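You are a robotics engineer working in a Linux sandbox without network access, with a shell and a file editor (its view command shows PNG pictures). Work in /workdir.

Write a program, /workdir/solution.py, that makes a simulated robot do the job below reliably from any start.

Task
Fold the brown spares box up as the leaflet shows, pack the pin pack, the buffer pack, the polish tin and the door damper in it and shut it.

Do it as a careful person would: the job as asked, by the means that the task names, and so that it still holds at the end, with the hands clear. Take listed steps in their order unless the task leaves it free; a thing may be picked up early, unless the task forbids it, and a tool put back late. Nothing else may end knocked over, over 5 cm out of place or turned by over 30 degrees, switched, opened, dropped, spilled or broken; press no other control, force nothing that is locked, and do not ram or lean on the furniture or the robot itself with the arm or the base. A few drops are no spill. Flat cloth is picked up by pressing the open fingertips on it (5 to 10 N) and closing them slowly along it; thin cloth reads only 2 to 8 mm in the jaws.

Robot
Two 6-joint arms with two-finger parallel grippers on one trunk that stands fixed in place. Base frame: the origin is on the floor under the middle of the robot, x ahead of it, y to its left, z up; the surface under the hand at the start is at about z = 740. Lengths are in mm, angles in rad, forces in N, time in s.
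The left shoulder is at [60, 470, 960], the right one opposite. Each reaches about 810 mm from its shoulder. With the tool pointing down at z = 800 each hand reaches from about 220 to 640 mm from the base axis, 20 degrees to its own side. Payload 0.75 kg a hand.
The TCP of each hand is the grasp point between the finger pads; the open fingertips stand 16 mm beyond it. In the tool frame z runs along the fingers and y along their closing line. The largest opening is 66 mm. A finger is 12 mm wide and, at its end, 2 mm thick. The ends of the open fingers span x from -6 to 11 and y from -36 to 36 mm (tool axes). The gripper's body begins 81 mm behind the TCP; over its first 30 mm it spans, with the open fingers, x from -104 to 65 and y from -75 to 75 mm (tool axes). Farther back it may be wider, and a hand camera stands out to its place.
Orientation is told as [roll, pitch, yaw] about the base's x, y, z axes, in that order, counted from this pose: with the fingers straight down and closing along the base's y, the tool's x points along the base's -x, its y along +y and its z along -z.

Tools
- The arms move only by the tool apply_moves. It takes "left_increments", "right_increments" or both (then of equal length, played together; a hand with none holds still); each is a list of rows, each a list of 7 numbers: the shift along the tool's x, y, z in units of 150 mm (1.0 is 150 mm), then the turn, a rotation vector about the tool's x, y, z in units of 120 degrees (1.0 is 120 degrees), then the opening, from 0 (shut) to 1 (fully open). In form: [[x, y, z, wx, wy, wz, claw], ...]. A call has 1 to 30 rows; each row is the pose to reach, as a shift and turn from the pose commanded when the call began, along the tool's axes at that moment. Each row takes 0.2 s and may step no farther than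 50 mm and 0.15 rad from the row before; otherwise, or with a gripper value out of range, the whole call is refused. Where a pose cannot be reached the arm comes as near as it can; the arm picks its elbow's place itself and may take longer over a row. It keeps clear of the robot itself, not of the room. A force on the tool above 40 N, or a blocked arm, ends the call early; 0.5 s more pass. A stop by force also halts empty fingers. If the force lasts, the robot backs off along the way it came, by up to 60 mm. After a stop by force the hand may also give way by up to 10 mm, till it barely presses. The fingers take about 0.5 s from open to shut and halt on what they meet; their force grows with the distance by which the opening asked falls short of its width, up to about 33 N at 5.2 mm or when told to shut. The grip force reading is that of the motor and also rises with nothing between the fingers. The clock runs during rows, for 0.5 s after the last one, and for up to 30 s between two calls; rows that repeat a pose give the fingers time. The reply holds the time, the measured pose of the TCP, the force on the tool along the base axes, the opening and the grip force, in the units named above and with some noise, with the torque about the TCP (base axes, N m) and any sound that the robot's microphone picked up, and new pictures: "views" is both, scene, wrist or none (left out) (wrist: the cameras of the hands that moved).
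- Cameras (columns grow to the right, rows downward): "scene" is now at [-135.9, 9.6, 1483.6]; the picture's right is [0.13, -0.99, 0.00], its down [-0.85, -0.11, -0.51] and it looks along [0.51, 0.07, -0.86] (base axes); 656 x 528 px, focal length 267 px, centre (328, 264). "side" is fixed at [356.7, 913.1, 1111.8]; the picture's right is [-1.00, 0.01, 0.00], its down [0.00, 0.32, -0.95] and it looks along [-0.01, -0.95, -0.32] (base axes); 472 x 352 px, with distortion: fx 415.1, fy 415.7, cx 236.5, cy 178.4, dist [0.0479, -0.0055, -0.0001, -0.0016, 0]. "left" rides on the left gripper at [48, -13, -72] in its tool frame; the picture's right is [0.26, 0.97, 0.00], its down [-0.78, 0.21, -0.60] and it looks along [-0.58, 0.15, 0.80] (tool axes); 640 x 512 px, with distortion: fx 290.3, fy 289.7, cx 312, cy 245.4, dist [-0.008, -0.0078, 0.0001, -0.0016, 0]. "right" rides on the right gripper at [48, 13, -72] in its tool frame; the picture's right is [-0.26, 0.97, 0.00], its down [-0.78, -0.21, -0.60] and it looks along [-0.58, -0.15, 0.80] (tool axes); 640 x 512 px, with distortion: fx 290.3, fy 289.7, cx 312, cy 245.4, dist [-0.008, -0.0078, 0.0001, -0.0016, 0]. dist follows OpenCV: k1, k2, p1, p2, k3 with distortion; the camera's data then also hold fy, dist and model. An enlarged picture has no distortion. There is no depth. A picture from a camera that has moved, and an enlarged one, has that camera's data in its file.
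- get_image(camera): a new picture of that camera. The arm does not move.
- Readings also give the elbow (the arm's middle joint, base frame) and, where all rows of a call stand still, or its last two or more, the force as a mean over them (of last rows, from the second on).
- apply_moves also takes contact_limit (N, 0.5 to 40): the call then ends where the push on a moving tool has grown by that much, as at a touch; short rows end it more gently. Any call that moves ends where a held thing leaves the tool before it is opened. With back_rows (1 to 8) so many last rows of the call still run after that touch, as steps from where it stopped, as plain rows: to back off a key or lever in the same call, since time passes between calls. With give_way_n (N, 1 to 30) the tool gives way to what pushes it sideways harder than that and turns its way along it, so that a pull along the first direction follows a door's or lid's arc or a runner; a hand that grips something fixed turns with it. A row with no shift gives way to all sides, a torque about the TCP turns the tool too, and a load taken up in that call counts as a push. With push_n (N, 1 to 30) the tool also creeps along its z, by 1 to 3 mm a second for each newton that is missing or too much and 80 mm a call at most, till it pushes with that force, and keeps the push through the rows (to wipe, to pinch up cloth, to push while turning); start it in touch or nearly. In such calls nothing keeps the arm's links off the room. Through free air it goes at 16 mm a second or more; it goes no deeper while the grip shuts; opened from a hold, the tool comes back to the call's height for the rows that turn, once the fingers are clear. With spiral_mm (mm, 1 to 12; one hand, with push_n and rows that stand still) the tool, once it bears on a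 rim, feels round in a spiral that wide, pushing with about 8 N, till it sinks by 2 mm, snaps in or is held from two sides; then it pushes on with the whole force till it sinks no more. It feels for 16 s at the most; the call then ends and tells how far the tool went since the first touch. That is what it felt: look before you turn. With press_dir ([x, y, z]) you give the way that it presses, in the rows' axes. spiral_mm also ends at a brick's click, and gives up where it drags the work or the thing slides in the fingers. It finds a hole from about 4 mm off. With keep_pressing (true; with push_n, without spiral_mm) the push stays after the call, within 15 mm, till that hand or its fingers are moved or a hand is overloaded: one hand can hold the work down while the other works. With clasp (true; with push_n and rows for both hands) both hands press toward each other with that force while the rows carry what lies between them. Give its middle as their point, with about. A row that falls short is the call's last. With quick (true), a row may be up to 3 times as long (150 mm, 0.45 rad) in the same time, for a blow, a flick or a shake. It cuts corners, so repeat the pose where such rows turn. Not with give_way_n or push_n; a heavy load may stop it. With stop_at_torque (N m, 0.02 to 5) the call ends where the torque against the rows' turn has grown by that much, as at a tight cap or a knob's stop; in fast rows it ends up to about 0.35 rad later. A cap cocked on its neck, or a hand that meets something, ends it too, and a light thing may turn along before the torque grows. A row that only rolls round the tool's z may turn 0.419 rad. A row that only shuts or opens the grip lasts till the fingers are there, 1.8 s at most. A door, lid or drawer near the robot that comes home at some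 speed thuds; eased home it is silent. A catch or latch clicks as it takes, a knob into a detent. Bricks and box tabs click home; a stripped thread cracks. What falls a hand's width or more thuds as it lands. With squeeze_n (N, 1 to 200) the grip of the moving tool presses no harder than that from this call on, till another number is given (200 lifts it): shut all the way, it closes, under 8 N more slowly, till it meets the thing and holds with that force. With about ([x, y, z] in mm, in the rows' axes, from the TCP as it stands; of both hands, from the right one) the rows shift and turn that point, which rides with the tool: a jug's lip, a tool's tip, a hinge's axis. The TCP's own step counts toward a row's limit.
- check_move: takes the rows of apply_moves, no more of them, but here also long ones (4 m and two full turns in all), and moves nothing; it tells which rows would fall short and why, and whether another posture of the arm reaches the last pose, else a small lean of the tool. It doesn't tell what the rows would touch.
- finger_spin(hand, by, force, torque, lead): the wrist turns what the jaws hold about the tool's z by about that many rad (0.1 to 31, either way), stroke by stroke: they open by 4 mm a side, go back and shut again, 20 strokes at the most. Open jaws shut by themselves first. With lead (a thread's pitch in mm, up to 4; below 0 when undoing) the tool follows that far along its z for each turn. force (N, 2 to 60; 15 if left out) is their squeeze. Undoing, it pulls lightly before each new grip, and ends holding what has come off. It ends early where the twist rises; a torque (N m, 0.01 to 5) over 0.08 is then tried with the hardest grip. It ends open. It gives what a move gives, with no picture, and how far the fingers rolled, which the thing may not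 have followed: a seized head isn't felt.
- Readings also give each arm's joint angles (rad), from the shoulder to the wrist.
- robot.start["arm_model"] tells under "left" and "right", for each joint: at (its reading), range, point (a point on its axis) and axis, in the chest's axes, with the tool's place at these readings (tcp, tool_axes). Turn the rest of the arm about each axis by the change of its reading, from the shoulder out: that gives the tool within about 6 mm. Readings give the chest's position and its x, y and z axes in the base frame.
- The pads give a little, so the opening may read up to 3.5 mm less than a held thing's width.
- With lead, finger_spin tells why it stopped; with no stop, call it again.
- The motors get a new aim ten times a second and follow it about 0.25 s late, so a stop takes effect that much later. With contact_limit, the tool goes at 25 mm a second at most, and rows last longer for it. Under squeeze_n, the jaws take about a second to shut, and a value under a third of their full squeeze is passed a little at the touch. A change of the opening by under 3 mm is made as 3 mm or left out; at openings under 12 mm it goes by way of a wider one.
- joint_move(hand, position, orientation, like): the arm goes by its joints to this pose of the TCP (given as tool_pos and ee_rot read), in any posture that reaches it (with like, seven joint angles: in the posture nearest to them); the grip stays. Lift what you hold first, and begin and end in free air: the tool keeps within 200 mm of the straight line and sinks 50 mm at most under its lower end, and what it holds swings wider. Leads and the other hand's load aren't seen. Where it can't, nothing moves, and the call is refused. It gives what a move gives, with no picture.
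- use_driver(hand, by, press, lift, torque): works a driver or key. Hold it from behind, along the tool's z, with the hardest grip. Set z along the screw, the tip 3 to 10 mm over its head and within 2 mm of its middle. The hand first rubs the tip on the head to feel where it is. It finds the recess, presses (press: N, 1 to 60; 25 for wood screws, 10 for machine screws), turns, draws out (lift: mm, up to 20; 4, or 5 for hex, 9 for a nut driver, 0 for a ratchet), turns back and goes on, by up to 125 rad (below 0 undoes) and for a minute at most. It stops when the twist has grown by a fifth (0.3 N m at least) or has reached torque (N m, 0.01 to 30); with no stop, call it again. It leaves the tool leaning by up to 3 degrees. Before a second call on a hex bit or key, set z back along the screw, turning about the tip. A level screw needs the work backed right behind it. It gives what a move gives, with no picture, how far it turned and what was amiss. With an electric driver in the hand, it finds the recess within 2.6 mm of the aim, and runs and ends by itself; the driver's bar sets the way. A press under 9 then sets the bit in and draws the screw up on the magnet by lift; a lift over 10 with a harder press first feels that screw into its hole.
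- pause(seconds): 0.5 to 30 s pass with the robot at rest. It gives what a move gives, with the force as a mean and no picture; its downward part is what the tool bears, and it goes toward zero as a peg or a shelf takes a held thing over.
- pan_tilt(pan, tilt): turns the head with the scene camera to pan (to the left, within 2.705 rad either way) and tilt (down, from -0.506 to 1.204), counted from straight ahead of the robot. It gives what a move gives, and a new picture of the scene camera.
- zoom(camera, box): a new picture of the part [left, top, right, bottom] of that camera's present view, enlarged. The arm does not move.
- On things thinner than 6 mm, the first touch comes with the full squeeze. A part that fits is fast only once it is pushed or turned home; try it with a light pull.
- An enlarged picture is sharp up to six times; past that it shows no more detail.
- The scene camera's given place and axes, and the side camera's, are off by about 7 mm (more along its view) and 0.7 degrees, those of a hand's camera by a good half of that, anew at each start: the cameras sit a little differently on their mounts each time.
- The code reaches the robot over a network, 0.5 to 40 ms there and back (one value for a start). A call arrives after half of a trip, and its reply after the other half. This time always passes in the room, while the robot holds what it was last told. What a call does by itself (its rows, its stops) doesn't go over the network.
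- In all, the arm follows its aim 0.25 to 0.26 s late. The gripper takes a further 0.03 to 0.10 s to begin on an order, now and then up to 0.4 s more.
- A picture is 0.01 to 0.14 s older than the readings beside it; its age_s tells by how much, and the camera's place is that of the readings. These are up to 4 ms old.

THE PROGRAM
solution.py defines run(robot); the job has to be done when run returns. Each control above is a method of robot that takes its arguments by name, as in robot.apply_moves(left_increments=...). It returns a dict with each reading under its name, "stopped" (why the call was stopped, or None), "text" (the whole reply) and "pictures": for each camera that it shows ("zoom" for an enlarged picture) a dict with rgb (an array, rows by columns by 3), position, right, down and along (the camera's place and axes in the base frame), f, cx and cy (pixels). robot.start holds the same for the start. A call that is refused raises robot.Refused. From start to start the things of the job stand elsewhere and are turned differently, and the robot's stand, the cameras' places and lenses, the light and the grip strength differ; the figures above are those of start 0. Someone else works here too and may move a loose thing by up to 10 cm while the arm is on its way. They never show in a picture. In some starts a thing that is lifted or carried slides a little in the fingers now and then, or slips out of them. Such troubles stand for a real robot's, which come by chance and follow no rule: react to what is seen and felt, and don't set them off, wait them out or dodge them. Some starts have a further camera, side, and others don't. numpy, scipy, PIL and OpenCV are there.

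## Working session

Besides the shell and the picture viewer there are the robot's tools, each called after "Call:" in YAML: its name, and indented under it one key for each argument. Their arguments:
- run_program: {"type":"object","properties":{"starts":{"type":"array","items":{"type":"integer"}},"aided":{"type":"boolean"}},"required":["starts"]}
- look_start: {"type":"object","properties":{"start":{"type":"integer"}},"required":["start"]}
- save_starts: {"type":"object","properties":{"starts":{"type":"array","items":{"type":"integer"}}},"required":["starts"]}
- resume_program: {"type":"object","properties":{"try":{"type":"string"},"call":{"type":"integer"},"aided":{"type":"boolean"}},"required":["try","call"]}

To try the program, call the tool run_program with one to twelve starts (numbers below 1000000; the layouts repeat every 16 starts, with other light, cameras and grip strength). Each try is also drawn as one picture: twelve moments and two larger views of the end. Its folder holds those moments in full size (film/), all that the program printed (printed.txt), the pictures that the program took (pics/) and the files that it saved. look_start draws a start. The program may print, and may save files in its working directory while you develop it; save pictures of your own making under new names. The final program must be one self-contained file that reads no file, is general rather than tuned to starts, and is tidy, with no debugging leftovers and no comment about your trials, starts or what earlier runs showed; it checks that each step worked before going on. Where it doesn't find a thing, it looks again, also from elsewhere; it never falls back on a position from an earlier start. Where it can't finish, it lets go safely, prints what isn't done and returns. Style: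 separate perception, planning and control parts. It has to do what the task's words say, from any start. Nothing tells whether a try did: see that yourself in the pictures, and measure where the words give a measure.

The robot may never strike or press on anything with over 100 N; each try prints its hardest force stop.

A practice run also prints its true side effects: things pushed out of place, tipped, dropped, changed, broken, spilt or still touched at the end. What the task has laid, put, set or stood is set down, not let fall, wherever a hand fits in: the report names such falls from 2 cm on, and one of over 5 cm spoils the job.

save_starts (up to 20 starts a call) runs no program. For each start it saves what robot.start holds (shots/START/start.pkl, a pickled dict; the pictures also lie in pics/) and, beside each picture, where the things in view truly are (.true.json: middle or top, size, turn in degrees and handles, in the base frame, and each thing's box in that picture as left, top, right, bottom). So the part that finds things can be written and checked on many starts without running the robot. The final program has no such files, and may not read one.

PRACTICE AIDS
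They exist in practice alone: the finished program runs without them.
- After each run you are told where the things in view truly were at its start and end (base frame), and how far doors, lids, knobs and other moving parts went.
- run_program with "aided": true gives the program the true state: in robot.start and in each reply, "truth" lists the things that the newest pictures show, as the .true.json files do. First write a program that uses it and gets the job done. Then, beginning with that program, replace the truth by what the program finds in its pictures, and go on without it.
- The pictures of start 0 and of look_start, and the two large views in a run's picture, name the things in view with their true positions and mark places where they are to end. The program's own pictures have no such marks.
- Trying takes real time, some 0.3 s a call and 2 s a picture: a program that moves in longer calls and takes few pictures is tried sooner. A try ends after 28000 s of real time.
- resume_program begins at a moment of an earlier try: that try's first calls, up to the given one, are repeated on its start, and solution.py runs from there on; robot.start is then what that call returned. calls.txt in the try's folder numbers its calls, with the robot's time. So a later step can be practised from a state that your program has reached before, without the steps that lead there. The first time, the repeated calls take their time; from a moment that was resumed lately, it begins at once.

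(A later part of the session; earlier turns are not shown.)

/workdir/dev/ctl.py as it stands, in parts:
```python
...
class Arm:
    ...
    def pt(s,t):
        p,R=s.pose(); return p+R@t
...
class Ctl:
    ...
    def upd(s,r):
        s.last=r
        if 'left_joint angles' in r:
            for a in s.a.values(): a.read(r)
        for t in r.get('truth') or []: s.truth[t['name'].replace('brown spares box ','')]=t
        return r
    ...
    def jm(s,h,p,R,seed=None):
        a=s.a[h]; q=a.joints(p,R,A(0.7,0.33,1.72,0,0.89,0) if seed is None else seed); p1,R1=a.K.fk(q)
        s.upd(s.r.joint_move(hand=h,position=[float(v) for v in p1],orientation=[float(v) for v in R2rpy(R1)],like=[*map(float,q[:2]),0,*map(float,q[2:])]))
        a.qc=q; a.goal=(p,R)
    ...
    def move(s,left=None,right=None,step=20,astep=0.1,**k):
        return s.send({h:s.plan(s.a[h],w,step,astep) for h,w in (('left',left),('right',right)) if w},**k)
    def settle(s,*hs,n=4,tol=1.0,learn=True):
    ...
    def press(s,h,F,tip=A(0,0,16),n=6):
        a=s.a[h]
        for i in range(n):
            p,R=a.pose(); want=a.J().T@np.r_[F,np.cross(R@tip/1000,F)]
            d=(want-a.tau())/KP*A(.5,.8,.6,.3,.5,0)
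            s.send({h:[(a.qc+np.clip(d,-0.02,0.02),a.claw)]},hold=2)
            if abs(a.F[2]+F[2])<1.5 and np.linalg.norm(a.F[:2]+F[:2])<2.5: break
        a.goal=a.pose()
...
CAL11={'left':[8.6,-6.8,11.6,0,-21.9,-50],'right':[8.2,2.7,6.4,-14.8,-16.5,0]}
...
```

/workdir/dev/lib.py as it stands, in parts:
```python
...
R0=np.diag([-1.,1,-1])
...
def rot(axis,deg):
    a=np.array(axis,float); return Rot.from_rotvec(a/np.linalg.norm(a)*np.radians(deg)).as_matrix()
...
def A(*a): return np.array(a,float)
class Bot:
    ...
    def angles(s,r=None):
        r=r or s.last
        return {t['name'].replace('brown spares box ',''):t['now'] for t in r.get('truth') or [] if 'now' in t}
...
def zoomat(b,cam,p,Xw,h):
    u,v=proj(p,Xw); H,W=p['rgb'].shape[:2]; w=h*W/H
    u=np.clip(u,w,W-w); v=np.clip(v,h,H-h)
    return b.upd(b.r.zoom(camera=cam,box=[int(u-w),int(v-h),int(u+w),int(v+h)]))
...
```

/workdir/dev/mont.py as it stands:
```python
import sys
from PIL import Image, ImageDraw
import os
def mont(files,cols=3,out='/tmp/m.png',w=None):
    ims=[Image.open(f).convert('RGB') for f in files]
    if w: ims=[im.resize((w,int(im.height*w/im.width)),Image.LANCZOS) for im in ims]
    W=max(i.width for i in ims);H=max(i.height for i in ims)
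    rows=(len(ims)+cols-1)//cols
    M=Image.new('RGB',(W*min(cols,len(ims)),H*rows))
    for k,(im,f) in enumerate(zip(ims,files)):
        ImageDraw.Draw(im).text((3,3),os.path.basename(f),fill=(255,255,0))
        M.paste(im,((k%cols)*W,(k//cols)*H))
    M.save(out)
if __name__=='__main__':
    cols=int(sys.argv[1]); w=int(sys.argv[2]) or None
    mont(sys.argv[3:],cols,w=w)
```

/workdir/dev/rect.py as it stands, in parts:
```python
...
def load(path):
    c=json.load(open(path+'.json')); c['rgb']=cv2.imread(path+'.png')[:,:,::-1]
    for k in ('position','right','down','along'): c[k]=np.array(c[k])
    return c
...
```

Call:
run_program:
  starts: [11]
  aided: true

```text
start 11: the program ran to its end; ended at 35 s after 32 calls; force stops 0; side effects: spares box is still touched; picture: runs/014_start11/film.png
truly, at the start (base frame, mm): brown spares box middle [359.0, 10.0, 741.0], turned 178.0 degrees; pin pack middle [294.0, 256.0, 750.0], turned 78.0 degrees; brown spares box inside top [359.0, 9.0, 743.0], turned 178.0 degrees; buffer pack middle [474.0, 258.0, 749.0], turned 151.0 degrees; polish tin middle [575.0, 207.0, 749.0], turned -77.0 degrees; door damper middle [378.0, 284.0, 748.0], turned -62.0 degrees; brown spares box back wall middle [356.0, -97.0, 741.0], turned to -0.0 degrees (shut 90.0, open 0.0); brown spares box right side middle [237.0, 14.0, 741.0], turned to 0.0 degrees (shut 90.0, open 0.0); brown spares box front wall middle [362.0, 118.0, 741.0], turned to -0.0 degrees (shut 90.0, open 0.0); brown spares box left side middle [481.0, 7.0, 741.0], turned to 0.0 degrees (shut 90.0, open 0.0); brown spares box right back ear middle [234.0, -93.0, 741.0], turned to 0.0 degrees (shut 90.0, open 0.0); brown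 spares box wall top middle [363.0, 146.0, 741.0], turned to -0.0 degrees (shut 90.0, open 0.0); brown spares box left back ear middle [478.0, -100.0, 741.0], turned to 0.0 degrees (shut 90.0, open 0.0); brown spares box right front ear middle [240.0, 121.0, 741.0], turned to -0.0 degrees (shut 90.0, open 0.0); brown spares box left front ear middle [484.0, 114.0, 741.0], turned to -0.0 degrees (shut 90.0, open 0.0); brown spares box inner wall middle [363.0, 175.0, 741.0], turned to -0.0 degrees (shut 90.0, open 0.0)
truly, at the end (base frame, mm): brown spares box middle [360.0, 12.0, 741.0], turned 179.0 degrees; pin pack middle [294.0, 256.0, 750.0], turned 78.0 degrees; brown spares box inside top [360.0, 10.0, 743.0], turned 179.0 degrees; buffer pack middle [474.0, 258.0, 749.0], turned 151.0 degrees; polish tin middle [575.0, 207.0, 749.0], turned -77.0 degrees; door damper middle [378.0, 284.0, 748.0], turned -62.0 degrees; brown spares box front wall middle [363.0, 119.0, 742.0], turned to 0.0 degrees (shut 90.0, open 0.0); brown spares box wall top middle [363.0, 148.0, 742.0], turned to -0.0 degrees (shut 90.0, open 0.0); brown spares box inner wall middle [364.0, 176.0, 742.0], turned to -0.0 degrees (shut 90.0, open 0.0); brown spares box right side middle [238.0, 15.0, 742.0], turned to 0.0 degrees (shut 90.0, open 0.0); brown spares box left side middle [482.0, 9.0, 742.0], turned to 0.0 degrees (shut 90.0, open 0.0); brown spares box right front ear middle [241.0, 122.0, 742.0], turned to 0.0 degrees (shut 90.0, open 0.0); brown spares box lid flap middle [353.0, -293.0, 769.0], turned to 1.0 degrees (shut 90.0, open 0.0); brown spares box left front ear middle [485.0, 116.0, 742.0], turned to 0.0 degrees (shut 90.0, open 0.0); brown spares box back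 wall middle [357.0, -96.0, 741.0], turned to -0.0 degrees (shut 90.0, open 0.0); brown spares box lid middle [355.0, -197.0, 753.0], turned to 8.9 degrees (shut 90.0, open 0.0)
truly, parts that move: brown spares box back wall turns from 90 (shut) to 0 (open) degrees: -0 at the start, -0 to -0 on the way, -0 at the end; brown spares box right side turns from 90 (shut) to 0 (open) degrees: 0 at the start, 0 to 0 on the way, 0 at the end; brown spares box front wall turns from 90 (shut) to 0 (open) degrees: -0 at the start, -0 to -0 on the way, 0 at the end; brown spares box left side turns from 90 (shut) to 0 (open) degrees: 0 at the start, 0 to 0 on the way, 0 at the end; brown spares box right back ear turns from 90 (shut) to 0 (open) degrees: 0 at the start, 0 to 0 on the way, 0 at the end; brown spares box wall top turns from 90 (shut) to 0 (open) degrees: -0 at the start, -0 to -0 on the way, -0 at the end; brown spares box left back ear turns from 90 (shut) to 0 (open) degrees: 0 at the start, 0 to 0 on the way, 0 at the end; brown spares box right front ear turns from 90 (shut) to 0 (open) degrees: -0 at the start, -0 to -0 on the way, 0 at the end
outer-inner [ -1.8 -64.5 -13.7] [ 0.   0.2 -1. ]
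 [None, -0.0, 0.0] out [  1.  335.6  -1.7] [-1.4 -0.2  3.2] [ -3.  -8.  -2.   5.  -3. -10.] [359.0, 9.0]
in [None, 0.0, -0.0] out [ -0.5 328.5  -1.5] [ -4.6 -18.6  11.3] [ 30.   4. -22.  23.  -0.  -1.] [360.0, 10.0]
2 [None, 0.7, -0.0] out [  0.4 327.3   1.5] [  0.9 -17.6  -4.1] [ 26. -43. -18.  23.   3.  13.] [360.0, 11.0]
5 [None, 2.9, -0.0] out [ -0.2 327.1  12.6] [  0.5 -12.2  -2.8] [ 26. -41. -17.  20.   4.   7.] [360.0, 11.0]
10 [None, 7.4, -0.0] out [ -0.2 324.8  30.2] [ -0.5 -14.4  -2.9] [ 26. -43. -16.  23.  -1.   0.] [360.0, 11.0]
20 [None, 17.1, 6.5] out [ -0.7 315.5  66.4] [ -0.5 -13.4  -0.2] [ 24. -36. -18.  24.  -4.  -2.] [360.0, 11.0]
30 [None, 30.1, 6.5] out [ -2.4 298.2 101. ] [ -2.  -12.4   2. ] [ 21. -33. -14.  20.  -5.  -1.] [360.0, 12.0]
40 [-0.0, 42.0, 6.7] out [ -2.3 273.3 133.6] [ 0.4 -7.3  2.8] [ 11. -23. -16.  16.   2.  -5.] [360.0, 12.0]
away [-0.0, 8.9, 1.0] out [  2.  308.8 138.7] [ 2.1  1.7 -1.5] [ -2. -33.  -7.  -3.   6.   2.] [360.0, 12.0]
later [-0.0, 8.9, 1.0] out [  1.8 309.2 140.6] [ 0.9  0.7 -1.4] [ -2. -29.  -5.   0.   1.   1.] [360.0, 12.0]
```

```bash
cd /workdir
cat dev/an2.py dev/an3.py; ls runs/007_start11 runs/009_start11; cat runs/007_start11/calls.txt | cut -c1-200 | head -30; cat runs/007_start11/solution.py 2>/dev/null
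```

```text
import sys; sys.path.insert(0,'/workdir/dev')
from lib import *
from kin import *
from model import *
import collections
from PIL import Image
d=sys.argv[1]
start,log=pickle.load(open(d+'/log.pkl','rb'))
CEN={'back wall':(0,107.2),'front wall':(0,-107.2),'inner wall':(0,-164.4),'wall top':(0,-136),'left side':(-122,0),'right side':(122,0),'lid':(0,209),'lid flap':(0,306.5),'left back ear':(-122,107),'right back ear':(122,107),'left front ear':(-122,-107),'right front ear':(122,-107)}
def truepose(truths):
    D={}
    for t in truths:
        n=t['name'].replace('brown spares box ','')
        if n in CEN: D[n]=t['centre'][:2]
    a=np.array([CEN[n] for n in D]);b=np.array([D[n] for n in D]); ac=a-a.mean(0);bc=b-b.mean(0)
    yaw=np.arctan2(np.sum(ac[:,0]*bc[:,1]-ac[:,1]*bc[:,0]),np.sum(ac*bc)); B=rot(Z,np.degrees(yaw))
    return np.r_[b.mean(0)-B[:2,:2]@a.mean(0),740],B
c,B=truepose([t for _,_,r in log for t in r['truth']])
print(c,np.degrees(rv(B)))
res=collections.defaultdict(list); ims=[]; out=[]
for h,qc,r in log:
    cam=r['pictures'][h]; Rc,pc=campose(cam)
    R,t,I=fit_flat(cam,Rc.T@B,Rc.T@(c-pc))
    Rt=B@R.T; pt=c-Rt@t
    p,Q=np.array(r[h+'_tool_pos']),rpy2R(r[h+'_ee_rot'])
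    dR=Rt@Rc.T; ptcp=pt+dR@(p-pc)
    if len(sys.argv)>2 and len(out)%2==0: print(h,I['good'].sum(),I['ok'].sum(),'%.2f'%I['rms'],'dtcp',ptcp-p,'tool',Q.T@(ptcp-p),'drot',np.degrees(rv(dR)),'tool',Q.T@np.degrees(rv(dR)))
    out.append((h,np.array(r[h+'_joint angles'])[IDX],qc,p,Q,Rc,pc,Rt,pt,I['good'].sum(),I['ok'].sum(),I['rms']))
    if I['good'].sum()>0.85*I['ok'].sum():
        for i in np.where(I['ok']&(np.abs(I['r'])<2))[0]: res[SN[i]].append(I['r'][i])
    im=cam['rgb'].copy()
    for q,g in zip(I['q'][I['ok']],I['good'][I['ok']]): cv2.circle(im,(int(q[0]),int(q[1])),1,(0,255,0) if g else (255,0,0),-1)
    ims.append(im)
pickle.dump((start['arm_model'],out),open(d+'/cal.pkl','wb'))
if len(sys.argv)>2: print({f'{k[0]}{k[1]}':round(float(np.median(v)),1) for k,v in sorted(res.items())})
Image.fromarray(np.vstack([np.hstack(ims[0:3]),np.hstack(ims[22:25])])).resize((1440,768)).save('/tmp/m.png')
import sys; sys.path.insert(0,'/workdir/dev')
from lib import *
from kin import *
from scipy.optimize import least_squares
for d in sys.argv[1:]:
  m,out=pickle.load(open(d+'/cal.pkl','rb'))
  for h in ('left','right'):
    K=Kin({'arm_model':m},h); D=[o for o in out if o[0]==h and o[9]>0.85*o[10] and o[9]>90]
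    def grav(q):
        p,R,J,P=K.fk(q,True); Ax=J[3:].T
        ms=[(1,(P[1]+P[2])/2,0.8),(2,(P[2]+P[3])/2,0.4),(3,(P[3]+P[4])/2,0.25),(4,P[5],0.1),(5,p+R@A(-15,0,-110),0.6)]
        return np.array([sum(Ax[j]@np.cross((c-P[j])/1000,[0,0,-9.81*w]) for k,c,w in ms if k>=j) for j in range(6)])
    G=[grav(o[1]) for o in D]
    def res(x,mode):
        r=[]
        for (h_,q,qc,p,Q,Rc,pc,Rt,pt,*_),g in zip(D,G):
            dq=x[:6].copy()
            if mode>=1: dq+=x[12:18]*g
            if mode>=2: dq+=x[18:24]*np.tanh(g/0.03)
            if mode>=3: dq+=x[24:30]*np.sign(qc-q-A(0,-.022,-.003,0,0,0))
            p0,R0_=K.fk(q); p1,R1=K.fk(q+dq); dR=R1@R0_.T
            Rm=dR@Rc@Rot.from_rotvec(x[9:12]).as_matrix(); pm=p1+dR@(pc-p)+dR@(p-p0)+R1@x[6:9]
            tip=A(0,0,100)
            r.append(np.r_[pt+Rt@tip-pm-Rm@tip,150*rv(Rt@Rm.T)])
        return np.r_[np.ravel(r),x[:6]*10,x[6:9]*.1,x[9:12]*50,x[12:]*20]
    for mode in (0,1,2,3):
        s=least_squares(res,np.zeros(30),args=(mode,)); r=s.fun[:6*len(D)].reshape(-1,6)
        print(d[-7:],h,len(D),mode,'rms',r.std(0),'dq',1000*s.x[:6],'cam',s.x[6:9],1000*s.x[9:12],*( [1000*s.x[12+6*k:18+6*k] for k in range(mode)]))
runs/007_start11:
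cal.pkl
calls.txt
film
film.png
log.pkl
pics
printed.txt
solution.py

runs/009_start11:
calls.txt
film
film.png
log.pkl
pics
printed.txt
solution.py
1 2.3 s joint_move
2 3.9 s joint_move
3 4.6 s apply_moves
4 7.0 s joint_move
5 7.7 s apply_moves
6 10.8 s joint_move
7 11.5 s apply_moves
8 13.3 s joint_move
9 14.0 s apply_moves
10 17.2 s joint_move
11 17.9 s apply_moves
12 21.8 s joint_move
13 22.4 s apply_moves
14 25.2 s joint_move
15 25.9 s apply_moves
16 27.9 s joint_move
17 28.6 s apply_moves
18 29.6 s joint_move
19 30.3 s apply_moves
20 32.9 s joint_move
21 33.6 s apply_moves
22 35.0 s joint_move
23 35.7 s apply_moves
24 37.1 s joint_move
25 37.8 s apply_moves
26 39.1 s joint_move
27 39.8 s apply_moves
28 42.3 s joint_move
29 43.0 s apply_moves
30 46.6 s joint_move
import sys; sys.path.insert(0,'/workdir/dev')
from lib import *
from kin import *
def run(robot):
    b=Bot(robot); K={h:Kin(robot.start,h) for h in ('left','right')}
    c,B=b.boxframe(); rng=np.random.default_rng(1)
    log=[]
    b.jm('right',A(330,-400,1000),R0)
    for h,s in (('left',1),('right',-1)):
        n=0
        while n<22:
            yaw=rng.uniform(-120,120)-50*s; tilt=rng.uniform(0,40); az=np.radians(rng.uniform(-100,100)-50*s)
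            R=rot([np.sin(az),-np.cos(az),0],tilt)@rot(Z,yaw)@R0
            look=R@A(-0.3,-0.1*s*-1,0.9)
            tgt=c+B@A(rng.uniform(-80,80),rng.uniform(-120,120),0)
            cam=tgt-look/np.linalg.norm(look)*rng.uniform(200,330)
            p=cam-R@A(48,-13*s,-72)
            q,e=K[h].ik(p,R,[0.7,0.33,1.72,0,0.89,0])
            if e>0.1 or p[2]<830 or p[0]>480 or p[0]<250 or np.any(q<K[h].lim[:,0]+.1) or np.any(q>K[h].lim[:,1]-.1) or abs(q[4])<0.25 or abs(q[3])>1.4: continue
            try: b.jm(h,p,R,like=[*q[:2],0,*q[2:]])
            except robot.Refused as ex: print(ex); continue
            r=b.move(**{h:[(None,)]},views='wrist')
            log.append((h,q,r)); n+=1
        b.jm(h,A(330,400*s,1000),R0)
    pickle.dump((robot.start,log),open('log.pkl','wb'))
```

```bash
cd /workdir; python3 - <<'EOF'
import json,glob
for s in range(16):
    T={}
    for f in glob.glob(f'shots/{s}/**/*.true.json',recursive=True):
        d=json.load(open(f))
        if isinstance(d,dict): d=d.get('things') or d.get('truth') or list(d.values())[0]
        for t in d: T[t['name']]=t
    b=T['brown spares box']
    o=f"{s:2d} box {b['centre'][0]:.0f},{b['centre'][1]:.0f} yaw {b['yaw']%360-180:+.0f} "
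    for n in ('pin pack','buffer pack','polish tin','door damper'):
        t=T.get(n); o+=f"| {n[:3]} {t['centre'][0]:.0f},{t['centre'][1]:.0f} " if t else '| ? '
    for n,t in T.items():
        if 'leaf' in n or 'card' in n or 'sheet' in n: o+=f"| {n} {t.get('centre')} {t.get('yaw')}"
    print(o)
print([ (n) for n in T if 'brown' not in n])
EOF
python3 dev/mont.py 4 500 $(for s in 0 1 2 3 4 5 6 7 8 9 10 11 12 13 14 15; do ls shots/$s/pics/*scene.png | head -1; done)
```

```text
 0 box 424,-42 yaw +29 | pin 620,323 | buf 471,300 | pol 359,349 | doo 298,216 
 1 box 428,-180 yaw -36 | pin 264,53 | buf 455,206 | pol 558,123 | doo 317,166 
 2 box 350,-142 yaw -26 | pin 330,299 | buf 385,211 | pol 567,201 | doo 501,111 
 3 box 438,-248 yaw -18 | pin 305,23 | buf 573,131 | pol 444,21 | doo 626,-145 
 4 box 395,-44 yaw -20 | pin 475,360 | buf 547,159 | pol 581,347 | doo 348,187 
 5 box 416,-169 yaw +18 | pin 567,215 | buf 430,109 | pol 561,129 | doo 598,33 
 6 box 442,-177 yaw +5 | pin 330,127 | buf 370,229 | pol 556,228 | doo 444,97 
 7 box 332,-94 yaw -25 | pin 526,213 | buf 553,88 | pol 321,257 | doo 534,323 
 8 box 430,-203 yaw +3 | pin 457,81 | buf 469,182 | pol 637,-112 | doo 536,138 
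 9 box 332,-210 yaw -5 | pin 388,84 | buf 498,112 | pol 290,58 | doo 589,139 | leaflet [660.0, -185.0, 873.0] -88.0
10 box 448,-102 yaw -23 | pin 287,77 | buf 431,196 | pol 577,321 | doo 509,244 
11 box 359,10 yaw -2 | pin 294,256 | buf 474,258 | pol 575,207 | doo 378,284 
12 box 315,-128 yaw +31 | pin 407,131 | buf 566,53 | pol 222,198 | doo 309,122 
13 box 437,-202 yaw +17 | pin 584,97 | buf 325,53 | pol 408,277 | doo 499,204 
14 box 274,-219 yaw -9 | pin 258,187 | buf 333,53 | pol 379,201 | doo 465,9 
15 box 400,-226 yaw +5 | pin 499,120 | buf 404,95 | pol 538,20 | doo 277,32 
['pin pack', 'buffer pack', 'polish tin', 'door damper']
```

View /tmp/m.png

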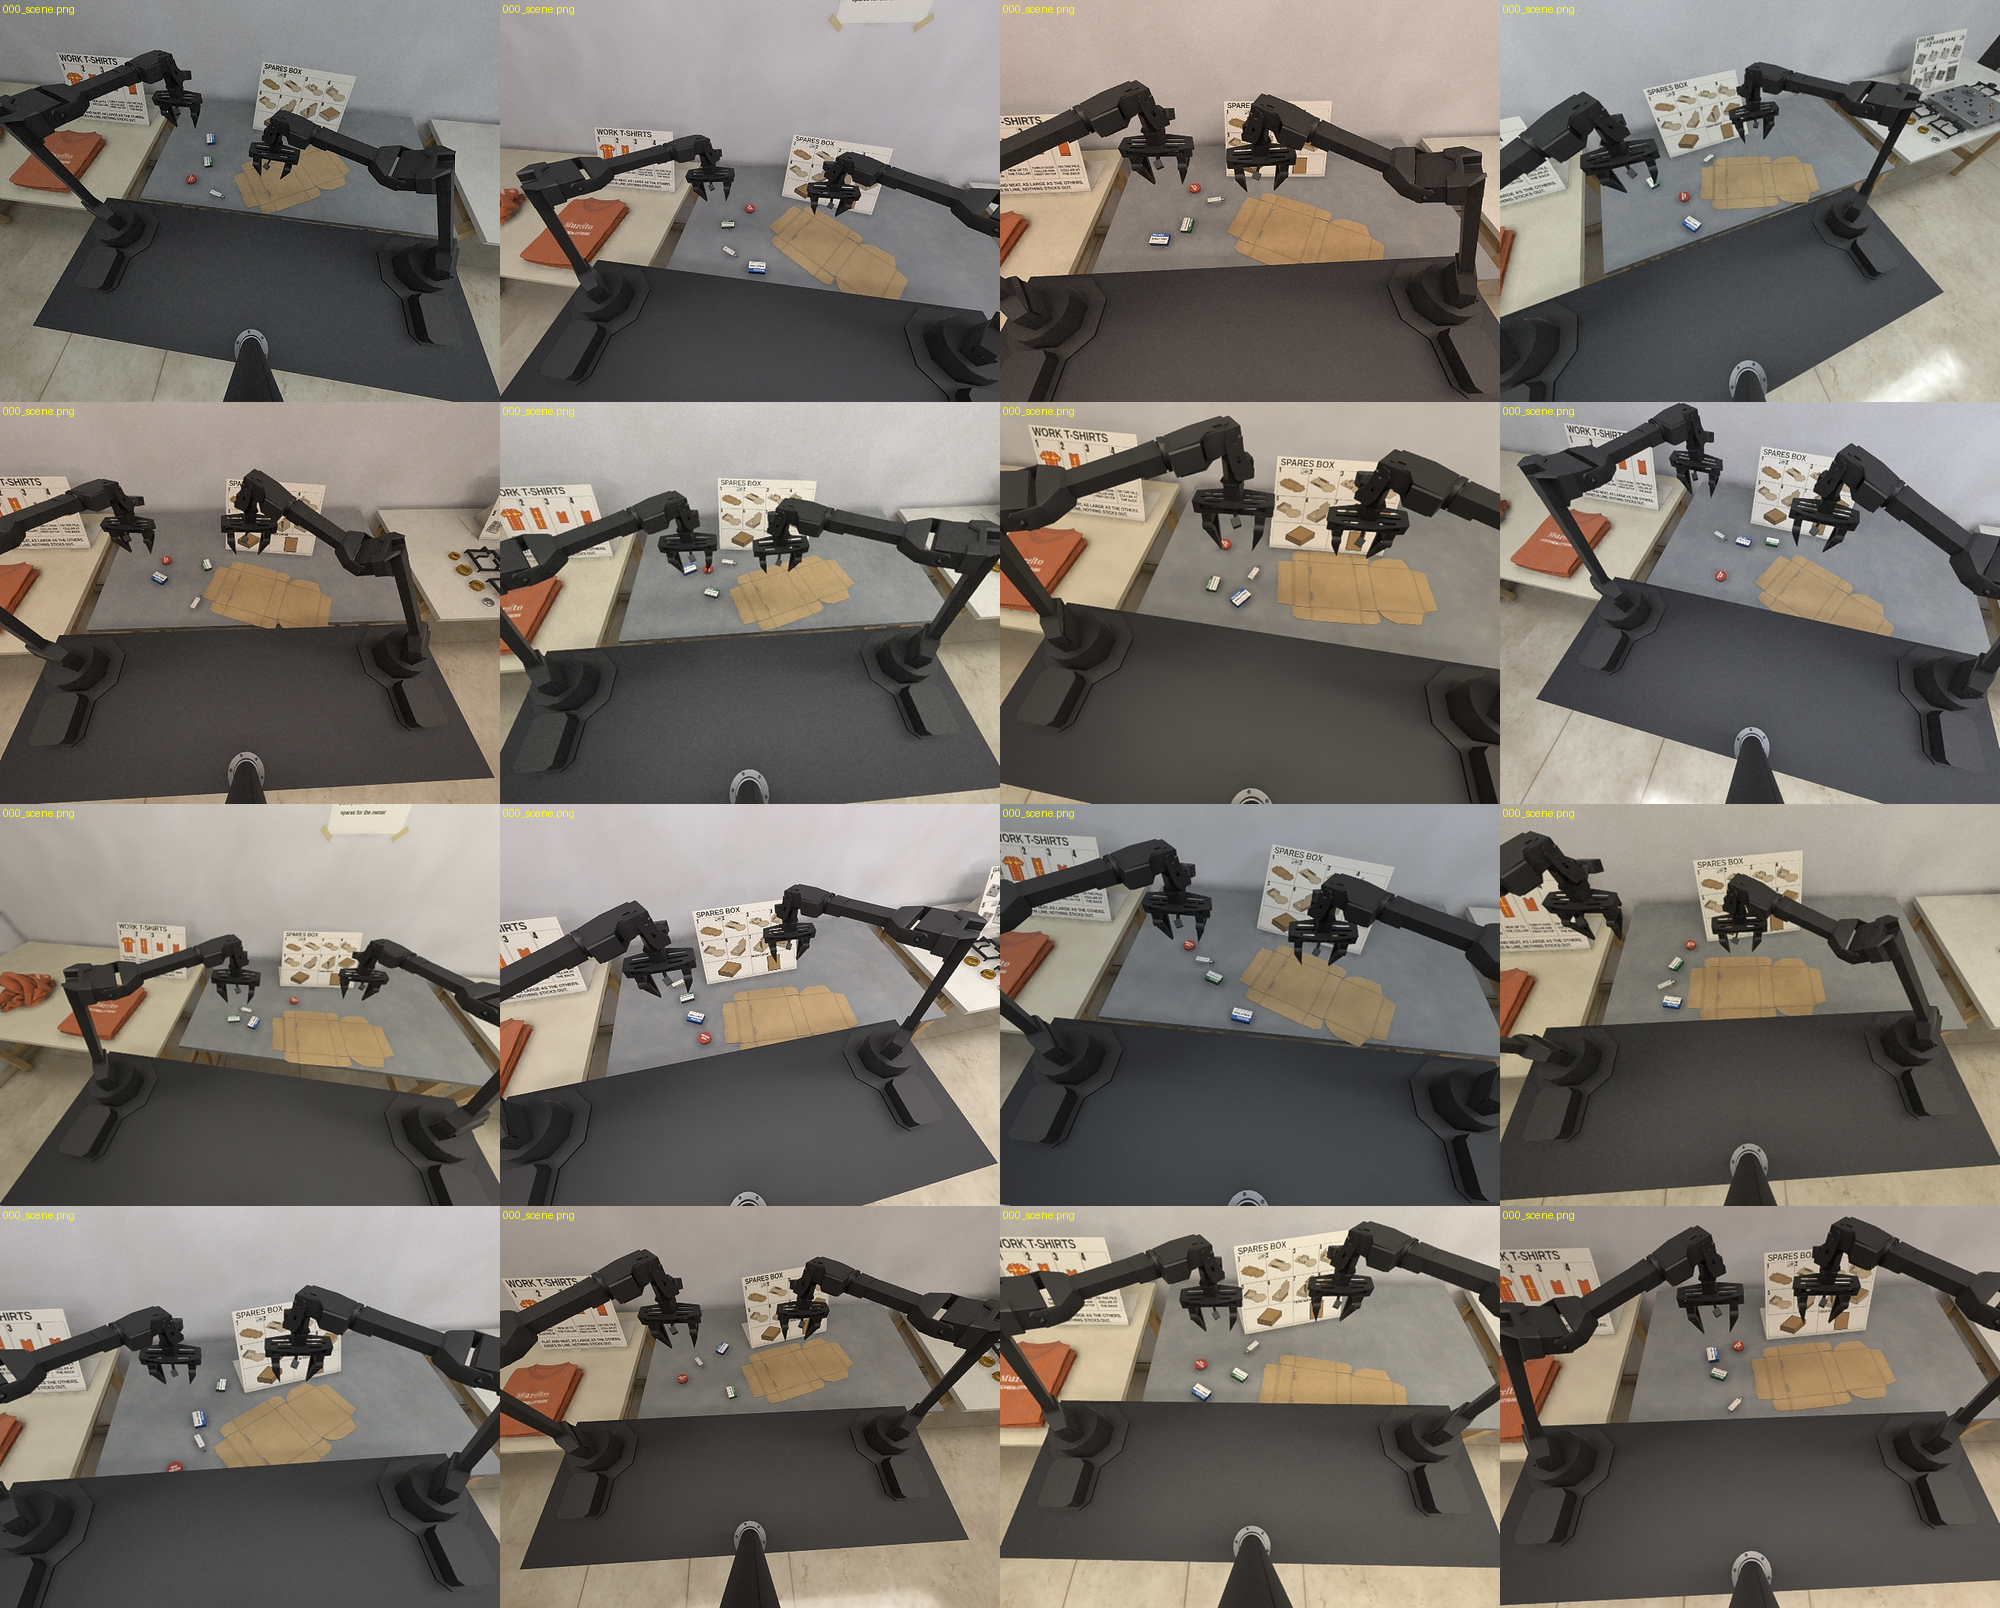

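```bash
cd /workdir; cat > solution.py <<'EOF'
import sys; sys.path.insert(0,'/workdir/dev')
from ctl import *
def run(robot):
    b=Ctl(robot,CAL11)
    c,B=A(358.9,10.4,740),rot(Z,178.4)
    W=lambda u,v,z: c+B@A(u,v,z)
    U,V=B[:,0],B[:,1]
    sc=robot.start['pictures']['scene']
    RR=rot(V,-12)@rot(Z,-91.6)@R0
    sy=-1 if (RR@Y)@U>0 else 1
    tout=lambda w: A(2,sy*w/2,16)
    if (RR@tout(66))[2]>(RR@A(2,-sy*33,16))[2]: RR=rot(V,12)@rot(Z,-91.6)@R0
    H=92.3; L=42.7; v0=225
    pr=lambda d,z: W(-H-d,v0,z)-RR@tout(66)
    b.jm('right',pr(L+6,100),RR)
    RL=rot(Z,-60)@rot(Y,-40)@R0
    pl=lambda z: W(40,190,z)-RL@A(0,0,16)
    b.jm('left',pl(100),RL)
    b.move(right=[(pr(L+6,12),)],left=[(pl(14),None,0)]); b.settle('right','left'); b.move(right=[(pr(L+6,0),)],left=[(pl(3),)],step=4)
    b.press('left',A(0,0,-18)); b.press('right',A(0,0,-3),tip=tout(66),n=3)
    a=b.R
    def ang(tag=''):
        zoomat(b,'scene',sc,W(-100,v0,30),25); g=b.angles(); p=B.T@(a.pt(tout(a.w))-c)
        print(tag,g.get('left lid wing'),g.get('lid'),'d,z',A(-p[0]-H,p[2]),a.F)
    ang()
    z0=(B.T@(a.pt(tout(66))-c))[2]
    a.goal=(pr(L+6,z0),RR)
    b.move(right=[(pr(L-10,z0),)],step=5); ang('in')
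    for th in (10,20,30,45):
        t=np.radians(th); b.move(right=[(pr(L*np.cos(t)-10,z0+L*np.sin(t)),)],step=5); ang(th)
    def release():
        b.move(right=[(pr(50,30),)]); ang('  released')
    b.move(right=[(pr(12,30),)],step=5); ang('push')
    b.move(right=[(pr(3,30),)],step=5); ang('push'); release()
    b.move(right=[(pr(50,10),),(pr(20,12),),(pr(3,30),)],step=8); b.upd(robot.pause(seconds=20)); ang('hold 20'); release()
    for d,z in ((-15,30),(-25,22),(-33,12)):
        b.move(right=[(pr(50,10),),(pr(20,12),),(pr(3,30),),(pr(d,z),)],step=8); ang((d,z)); b.move(right=[(pr(d,z+50),),(pr(50,70),)]); release()
    b.upd(robot.pause(seconds=30)); ang('later')
EOF
```

```text
(no output)
```

Call:
run_program:
  starts: [11]
  aided: true

```text
start 11: the program ran to its end; ended at 102 s after 54 calls; force stops 0; side effects: spares box lid is still touched; picture: runs/015_start11/film.png
truly, at the start (base frame, mm): brown spares box middle [359.0, 10.0, 741.0], turned 178.0 degrees; pin pack middle [294.0, 256.0, 750.0], turned 78.0 degrees; brown spares box inside top [359.0, 9.0, 743.0], turned 178.0 degrees; buffer pack middle [474.0, 258.0, 749.0], turned 151.0 degrees; polish tin middle [575.0, 207.0, 749.0], turned -77.0 degrees; door damper middle [378.0, 284.0, 748.0], turned -62.0 degrees; brown spares box back wall middle [356.0, -97.0, 741.0], turned to -0.0 degrees (shut 90.0, open 0.0); brown spares box right side middle [237.0, 14.0, 741.0], turned to 0.0 degrees (shut 90.0, open 0.0); brown spares box front wall middle [362.0, 118.0, 741.0], turned to -0.0 degrees (shut 90.0, open 0.0); brown spares box left side middle [481.0, 7.0, 741.0], turned to 0.0 degrees (shut 90.0, open 0.0); brown spares box right back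 ear middle [234.0, -93.0, 741.0], turned to 0.0 degrees (shut 90.0, open 0.0); brown spares box wall top middle [363.0, 146.0, 741.0], turned to -0.0 degrees (shut 90.0, open 0.0); brown spares box left back ear middle [478.0, -100.0, 741.0], turned to 0.0 degrees (shut 90.0, open 0.0); brown spares box right front ear middle [240.0, 121.0, 741.0], turned to -0.0 degrees (shut 90.0, open 0.0); brown spares box left front ear middle [484.0, 114.0, 741.0], turned to -0.0 degrees (shut 90.0, open 0.0); brown spares box inner wall middle [363.0, 175.0, 741.0], turned to -0.0 degrees (shut 90.0, open 0.0)
truly, at the end (base frame, mm): brown spares box middle [361.0, 5.0, 742.0], turned 178.0 degrees; pin pack middle [294.0, 256.0, 750.0], turned 78.0 degrees; brown spares box inside top [361.0, 4.0, 743.0], turned 178.0 degrees; buffer pack middle [474.0, 258.0, 749.0], turned 151.0 degrees; polish tin middle [575.0, 207.0, 749.0], turned -77.0 degrees; door damper middle [378.0, 284.0, 748.0], turned -62.0 degrees; brown spares box left lid wing middle [464.0, -211.0, 742.0], turned to 0.0 degrees (shut 90.0, open 0.0); brown spares box lid middle [352.0, -204.0, 741.0], turned to 0.0 degrees (shut 90.0, open 0.0); brown spares box right lid wing middle [241.0, -202.0, 742.0], turned to 0.1 degrees (shut 90.0, open 0.0); brown spares box back wall middle [357.0, -102.0, 741.0], turned to -0.0 degrees (shut 90.0, open 0.0); brown spares box right back ear middle [235.0, -96.0, 741.0], turned to -0.0 degrees (shut 90.0, open 0.0); brown spares box left back ear middle [479.0, -106.0, 742.0], turned to -0.0 degrees (shut 90.0, open 0.0); brown spares box lid flap middle [349.0, -301.0, 741.0], turned to 0.0 degrees (shut 90.0, open 0.0); brown spares box right side middle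 [239.0, 10.0, 741.0], turned to 0.0 degrees (shut 90.0, open 0.0); brown spares box left side middle [483.0, 0.0, 742.0], turned to 0.0 degrees (shut 90.0, open 0.0); brown spares box front wall middle [365.0, 113.0, 742.0], turned to -0.0 degrees (shut 90.0, open 0.0)
truly, parts that move: brown spares box back wall turns from 90 (shut) to 0 (open) degrees: -0 at the start, -0 to -0 on the way, -0 at the end; brown spares box right side turns from 90 (shut) to 0 (open) degrees: 0 at the start, 0 to 0 on the way, 0 at the end; brown spares box front wall turns from 90 (shut) to 0 (open) degrees: -0 at the start, -0 to -0 on the way, -0 at the end; brown spares box left side turns from 90 (shut) to 0 (open) degrees: 0 at the start, 0 to 0 on the way, 0 at the end; brown spares box right back ear turns from 90 (shut) to 0 (open) degrees: 0 at the start, 0 to 0 on the way, -0 at the end; brown spares box wall top turns from 90 (shut) to 0 (open) degrees: -0 at the start, -0 to -0 on the way, -0 at the end; brown spares box left back ear turns from 90 (shut) to 0 (open) degrees: 0 at the start, 0 to 0 on the way, -0 at the end; brown spares box right front ear turns from 90 (shut) to 0 (open) degrees: -0 at the start, -0 to -0 on the way, -0 at the end
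 0.0 0.0 d,z [47.4 -1.9] [-1.1 -1.1  4.3]
in 7.0 0.0 d,z [42.8  3.6] [15.5  3.1 -3.8]
10 13.0 0.0 d,z [40.2  7.4] [12.8  1.2 -4.9]
20 0.0 0.0 d,z [30.1 12.8] [ 4.9  3.  -2.3]
30 0.0 0.0 d,z [27.4 18.8] [ 5.2  3.1 -1.3]
45 0.0 0.0 d,z [21.1 28. ] [ 4.9  3.3 -2.8]
push 0.0 0.0 d,z [13.5 29.9] [ 4.9  3.4 -2.8]
push 0.0 0.0 d,z [ 4.1 30.7] [ 4.8  2.7 -2.4]
  released 0.0 0.0 d,z [48.6 27.4] [-5.3 -2.6  0.4]
hold 20 0.0 0.0 d,z [ 3.9 32.6] [ 0.9  0.3 -1.3]
  released 0.0 0.0 d,z [47.8 27.5] [-5.4 -2.8  0.7]
(-15, 30) 0.0 0.0 d,z [-12.9  30.3] [ 4.5  3.1 -2.2]
  released 0.0 0.0 d,z [50.9 30.2] [1.  0.9 1.4]
(-25, 22) 0.0 0.0 d,z [-25.4  20.3] [ 4.8  3.1 -2.1]
  released 0.0 0.0 d,z [51.4 32.2] [1.5 1.1 1.7]
(-33, 12) 0.0 0.0 d,z [-32.3  12. ] [ 3.3  3.1 -2.5]
  released 0.0 0.0 d,z [51.3 31.5] [1.4 1.4 1.7]
later 0.0 0.0 d,z [48.6 25.2] [-0.6 -0.8  0.8]
```

```bash
cd /workdir; cat > solution.py <<'EOF'
import sys; sys.path.insert(0,'/workdir/dev')
from ctl import *
def run(robot):
    b=Ctl(robot,CAL11)
    c,B=A(358.9,10.4,740),rot(Z,178.4)
    W=lambda u,v,z: c+B@A(u,v,z)
    U,V=B[:,0],B[:,1]
    sc=robot.start['pictures']['scene']
    T=6
    RR=rot(V,-T)@rot(Z,-91.6)@R0
    sy=-1 if (RR@Y)@U>0 else 1
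    tout=lambda w: A(2,sy*w/2,16)
    if (RR@tout(66))[2]>(RR@A(2,-sy*33,16))[2]: RR=rot(V,T)@rot(Z,-91.6)@R0
    H=92.3; L=42.7; v0=205
    pr=lambda d,z: W(-H-d,v0,z)-RR@tout(66)
    b.jm('right',pr(L+4,100),RR)
    RL=rot(Z,-60)@rot(Y,-40)@R0
    pl=lambda z: W(50,200,z)-RL@A(0,0,16)
    b.jm('left',pl(100),RL)
    b.move(right=[(pr(L+4,12),)],left=[(pl(14),None,0)]); b.settle('right','left'); b.move(right=[(pr(L+4,0),)],left=[(pl(3),)],step=4)
    b.press('left',A(0,0,-26)); b.press('right',A(0,0,-5),tip=tout(66),n=3)
    a=b.R
    def ang(tag=''):
        zoomat(b,'scene',sc,W(-100,v0,30),25); g=b.angles(); p=B.T@(a.pt(tout(a.w))-c)
        print(tag,g.get('left lid wing'),g.get('lid'),'d,z',A(-p[0]-H,p[2]),a.F,b.truth['left lid wing']['centre'][:2])
        return g.get('left lid wing')
    ang()
    z0=(B.T@(a.pt(tout(66))-c))[2]
    b.press('right',U*10-Z*5,tip=tout(66),n=4); ang('in')
    a.goal=(pr(L-5,z0),RR)
    for th,o in ((0,10),(5,16),(10,18),(15,20),(20,22),(30,22),(45,22),(60,18)):
        t=np.radians(th); b.move(right=[(pr((L-o)*np.cos(t)-3*np.sin(t),z0+L*np.sin(t)-o*np.sin(t)*.4),)],step=5); g=ang(th)
        if th>12 and g<1: break
    def release():
        b.move(right=[(pr(50,30),)]); ang('  released')
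    if g>1:
      b.move(right=[(pr(-3,30),)],step=5); ang('push'); release()
      b.move(right=[(pr(50,10),),(pr(20,12),),(pr(-3,30),)],step=8); b.upd(robot.pause(seconds=20)); ang('hold 20'); release()
      for d,z in ((-20,28),(-30,18),(-35,8)):
        b.move(right=[(pr(50,10),),(pr(20,12),),(pr(3,30),),(pr(d,z),)],step=8); ang((d,z)); b.move(right=[(pr(d,z+50),),(pr(50,70),)]); release()
      b.upd(robot.pause(seconds=30)); ang('later')
    pickle.dump(b.log,open('log.pkl','wb'))
EOF
sed -i 's/^KP=.*/KP=A(170,165,150,120,100,30)/' dev/ctl.py
```

```text
(no output)
```

Call:
run_program:
  starts: [11]
  aided: true

```text
start 11: the program ran to its end; ended at 111 s after 65 calls; force stops 0; side effects: spares box lid is still touched; picture: runs/016_start11/film.png
truly, at the start (base frame, mm): brown spares box middle [359.0, 10.0, 741.0], turned 178.0 degrees; pin pack middle [294.0, 256.0, 750.0], turned 78.0 degrees; brown spares box inside top [359.0, 9.0, 743.0], turned 178.0 degrees; buffer pack middle [474.0, 258.0, 749.0], turned 151.0 degrees; polish tin middle [575.0, 207.0, 749.0], turned -77.0 degrees; door damper middle [378.0, 284.0, 748.0], turned -62.0 degrees; brown spares box back wall middle [356.0, -97.0, 741.0], turned to -0.0 degrees (shut 90.0, open 0.0); brown spares box right side middle [237.0, 14.0, 741.0], turned to 0.0 degrees (shut 90.0, open 0.0); brown spares box front wall middle [362.0, 118.0, 741.0], turned to -0.0 degrees (shut 90.0, open 0.0); brown spares box left side middle [481.0, 7.0, 741.0], turned to 0.0 degrees (shut 90.0, open 0.0); brown spares box right back ear middle [234.0, -93.0, 741.0], turned to 0.0 degrees (shut 90.0, open 0.0); brown spares box wall top middle [363.0, 146.0,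 741.0], turned to -0.0 degrees (shut 90.0, open 0.0); brown spares box left back ear middle [478.0, -100.0, 741.0], turned to 0.0 degrees (shut 90.0, open 0.0); brown spares box right front ear middle [240.0, 121.0, 741.0], turned to -0.0 degrees (shut 90.0, open 0.0); brown spares box left front ear middle [484.0, 114.0, 741.0], turned to -0.0 degrees (shut 90.0, open 0.0); brown spares box inner wall middle [363.0, 175.0, 741.0], turned to -0.0 degrees (shut 90.0, open 0.0)
truly, at the end (base frame, mm): brown spares box middle [360.0, 5.0, 742.0], turned 177.0 degrees; pin pack middle [294.0, 256.0, 750.0], turned 78.0 degrees; brown spares box inside top [360.0, 4.0, 743.0], turned 177.0 degrees; buffer pack middle [474.0, 258.0, 749.0], turned 151.0 degrees; polish tin middle [575.0, 207.0, 749.0], turned -77.0 degrees; door damper middle [378.0, 284.0, 748.0], turned -62.0 degrees; brown spares box left lid wing middle [447.0, -211.0, 760.0], turned to 74.9 degrees (shut 90.0, open 0.0); brown spares box lid middle [351.0, -204.0, 741.0], turned to 0.0 degrees (shut 90.0, open 0.0); brown spares box right lid wing middle [239.0, -202.0, 742.0], turned to 0.2 degrees (shut 90.0, open 0.0); brown spares box back wall middle [355.0, -102.0, 741.0], turned to -0.0 degrees (shut 90.0, open 0.0); brown spares box left back ear middle [477.0, -107.0, 742.0], turned to -0.0 degrees (shut 90.0, open 0.0); brown spares box right back ear middle [233.0, -96.0, 742.0], turned to 0.0 degrees (shut 90.0, open 0.0); brown spares box lid flap middle [346.0, -301.0, 741.0], turned to 0.0 degrees (shut 90.0, open 0.0); brown spares box right side middle [238.0, 11.0, 742.0], turned to 0.0 degrees (shut 90.0, open 0.0); brown spares box left side middle [482.0, 0.0, 742.0], turned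 to -0.0 degrees (shut 90.0, open 0.0); leaflet middle [720.0, -60.0, 873.0], turned -83.0 degrees
truly, parts that move: brown spares box back wall turns from 90 (shut) to 0 (open) degrees: -0 at the start, -0 to -0 on the way, -0 at the end; brown spares box right side turns from 90 (shut) to 0 (open) degrees: 0 at the start, 0 to 0 on the way, 0 at the end; brown spares box front wall turns from 90 (shut) to 0 (open) degrees: -0 at the start, -0 to -0 on the way, 0 at the end; brown spares box left side turns from 90 (shut) to 0 (open) degrees: 0 at the start, 0 to 0 on the way, -0 at the end; brown spares box right back ear turns from 90 (shut) to 0 (open) degrees: 0 at the start, 0 to 0 on the way, 0 at the end; brown spares box wall top turns from 90 (shut) to 0 (open) degrees: -0 at the start, -0 to -0 on the way, -0 at the end; brown spares box left back ear turns from 90 (shut) to 0 (open) degrees: 0 at the start, 0 to 0 on the way, -0 at the end; brown spares box right front ear turns from 90 (shut) to 0 (open) degrees: -0 at the start, -0 to -0 on the way, -0 at the end
 0.0 0.0 d,z [45.3 -2.8] [1.  0.9 6.6] [465.0, -208.0]
in -0.0 0.0 d,z [42.2 -2.1] [15.4  4.2  6.8] [465.0, -208.0]
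0 6.6 0.0 d,z [41.7  2.7] [13.8  4.1 -3.8] [464.0, -208.0]
5 11.6 0.0 d,z [39.8  6.4] [15.9  4.7 -4.2] [463.0, -210.0]
10 16.4 0.0 d,z [38.1  9.8] [18.   3.5 -3.7] [462.0, -211.0]
15 22.3 0.0 d,z [36.3 14. ] [16.   2.3 -2.5] [461.0, -212.0]
20 28.2 0.0 d,z [35.2 18.3] [15.7  2.1 -2.6] [460.0, -212.0]
30 36.1 0.0 d,z [32.  23.5] [14.7  1.4  0.4] [458.0, -212.0]
45 45.7 0.0 d,z [26.9 29.1] [13.2  0.8  1. ] [456.0, -212.0]
60 20.5 0.0 d,z [10.9 30.5] [ 4.3  2.5 -2.1] [461.0, -212.0]
push 20.5 0.0 d,z [-2.1 29.5] [ 3.8  2.8 -2.4] [461.0, -212.0]
  released 20.5 0.0 d,z [49.4 30.3] [-5.  -2.1  1.1] [461.0, -212.0]
hold 20 85.5 0.0 d,z [ 1.5 36.8] [ 4.3  1.  -2.8] [444.0, -211.0]
  released 49.5 0.0 d,z [49.2 31.1] [-4.8 -3.3  1.4] [455.0, -212.0]
(-20, 28) 112.8 0.0 d,z [-14.2  29.8] [ 9.1  2.  -2.4] [435.0, -211.0]
  released 55.9 0.0 d,z [48.8 31.8] [ 0.8 -0.1  2.1] [453.0, -211.0]
(-30, 18) 131.4 0.0 d,z [-22.   22.1] [ 9.7  3.1 -1.1] [429.0, -210.0]
  released 65.7 0.0 d,z [50.  30.9] [-0.7  0.2  2. ] [450.0, -211.0]
(-35, 8) 149.1 0.0 d,z [-25.9  15.3] [8.1 2.1 0.1] [425.0, -210.0]
  released 74.9 0.0 d,z [48.7 30.3] [0.4 1.  1. ] [447.0, -211.0]
later 74.9 0.0 d,z [47.7 24. ] [-0.1 -0.4  0.8] [447.0, -211.0]
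```

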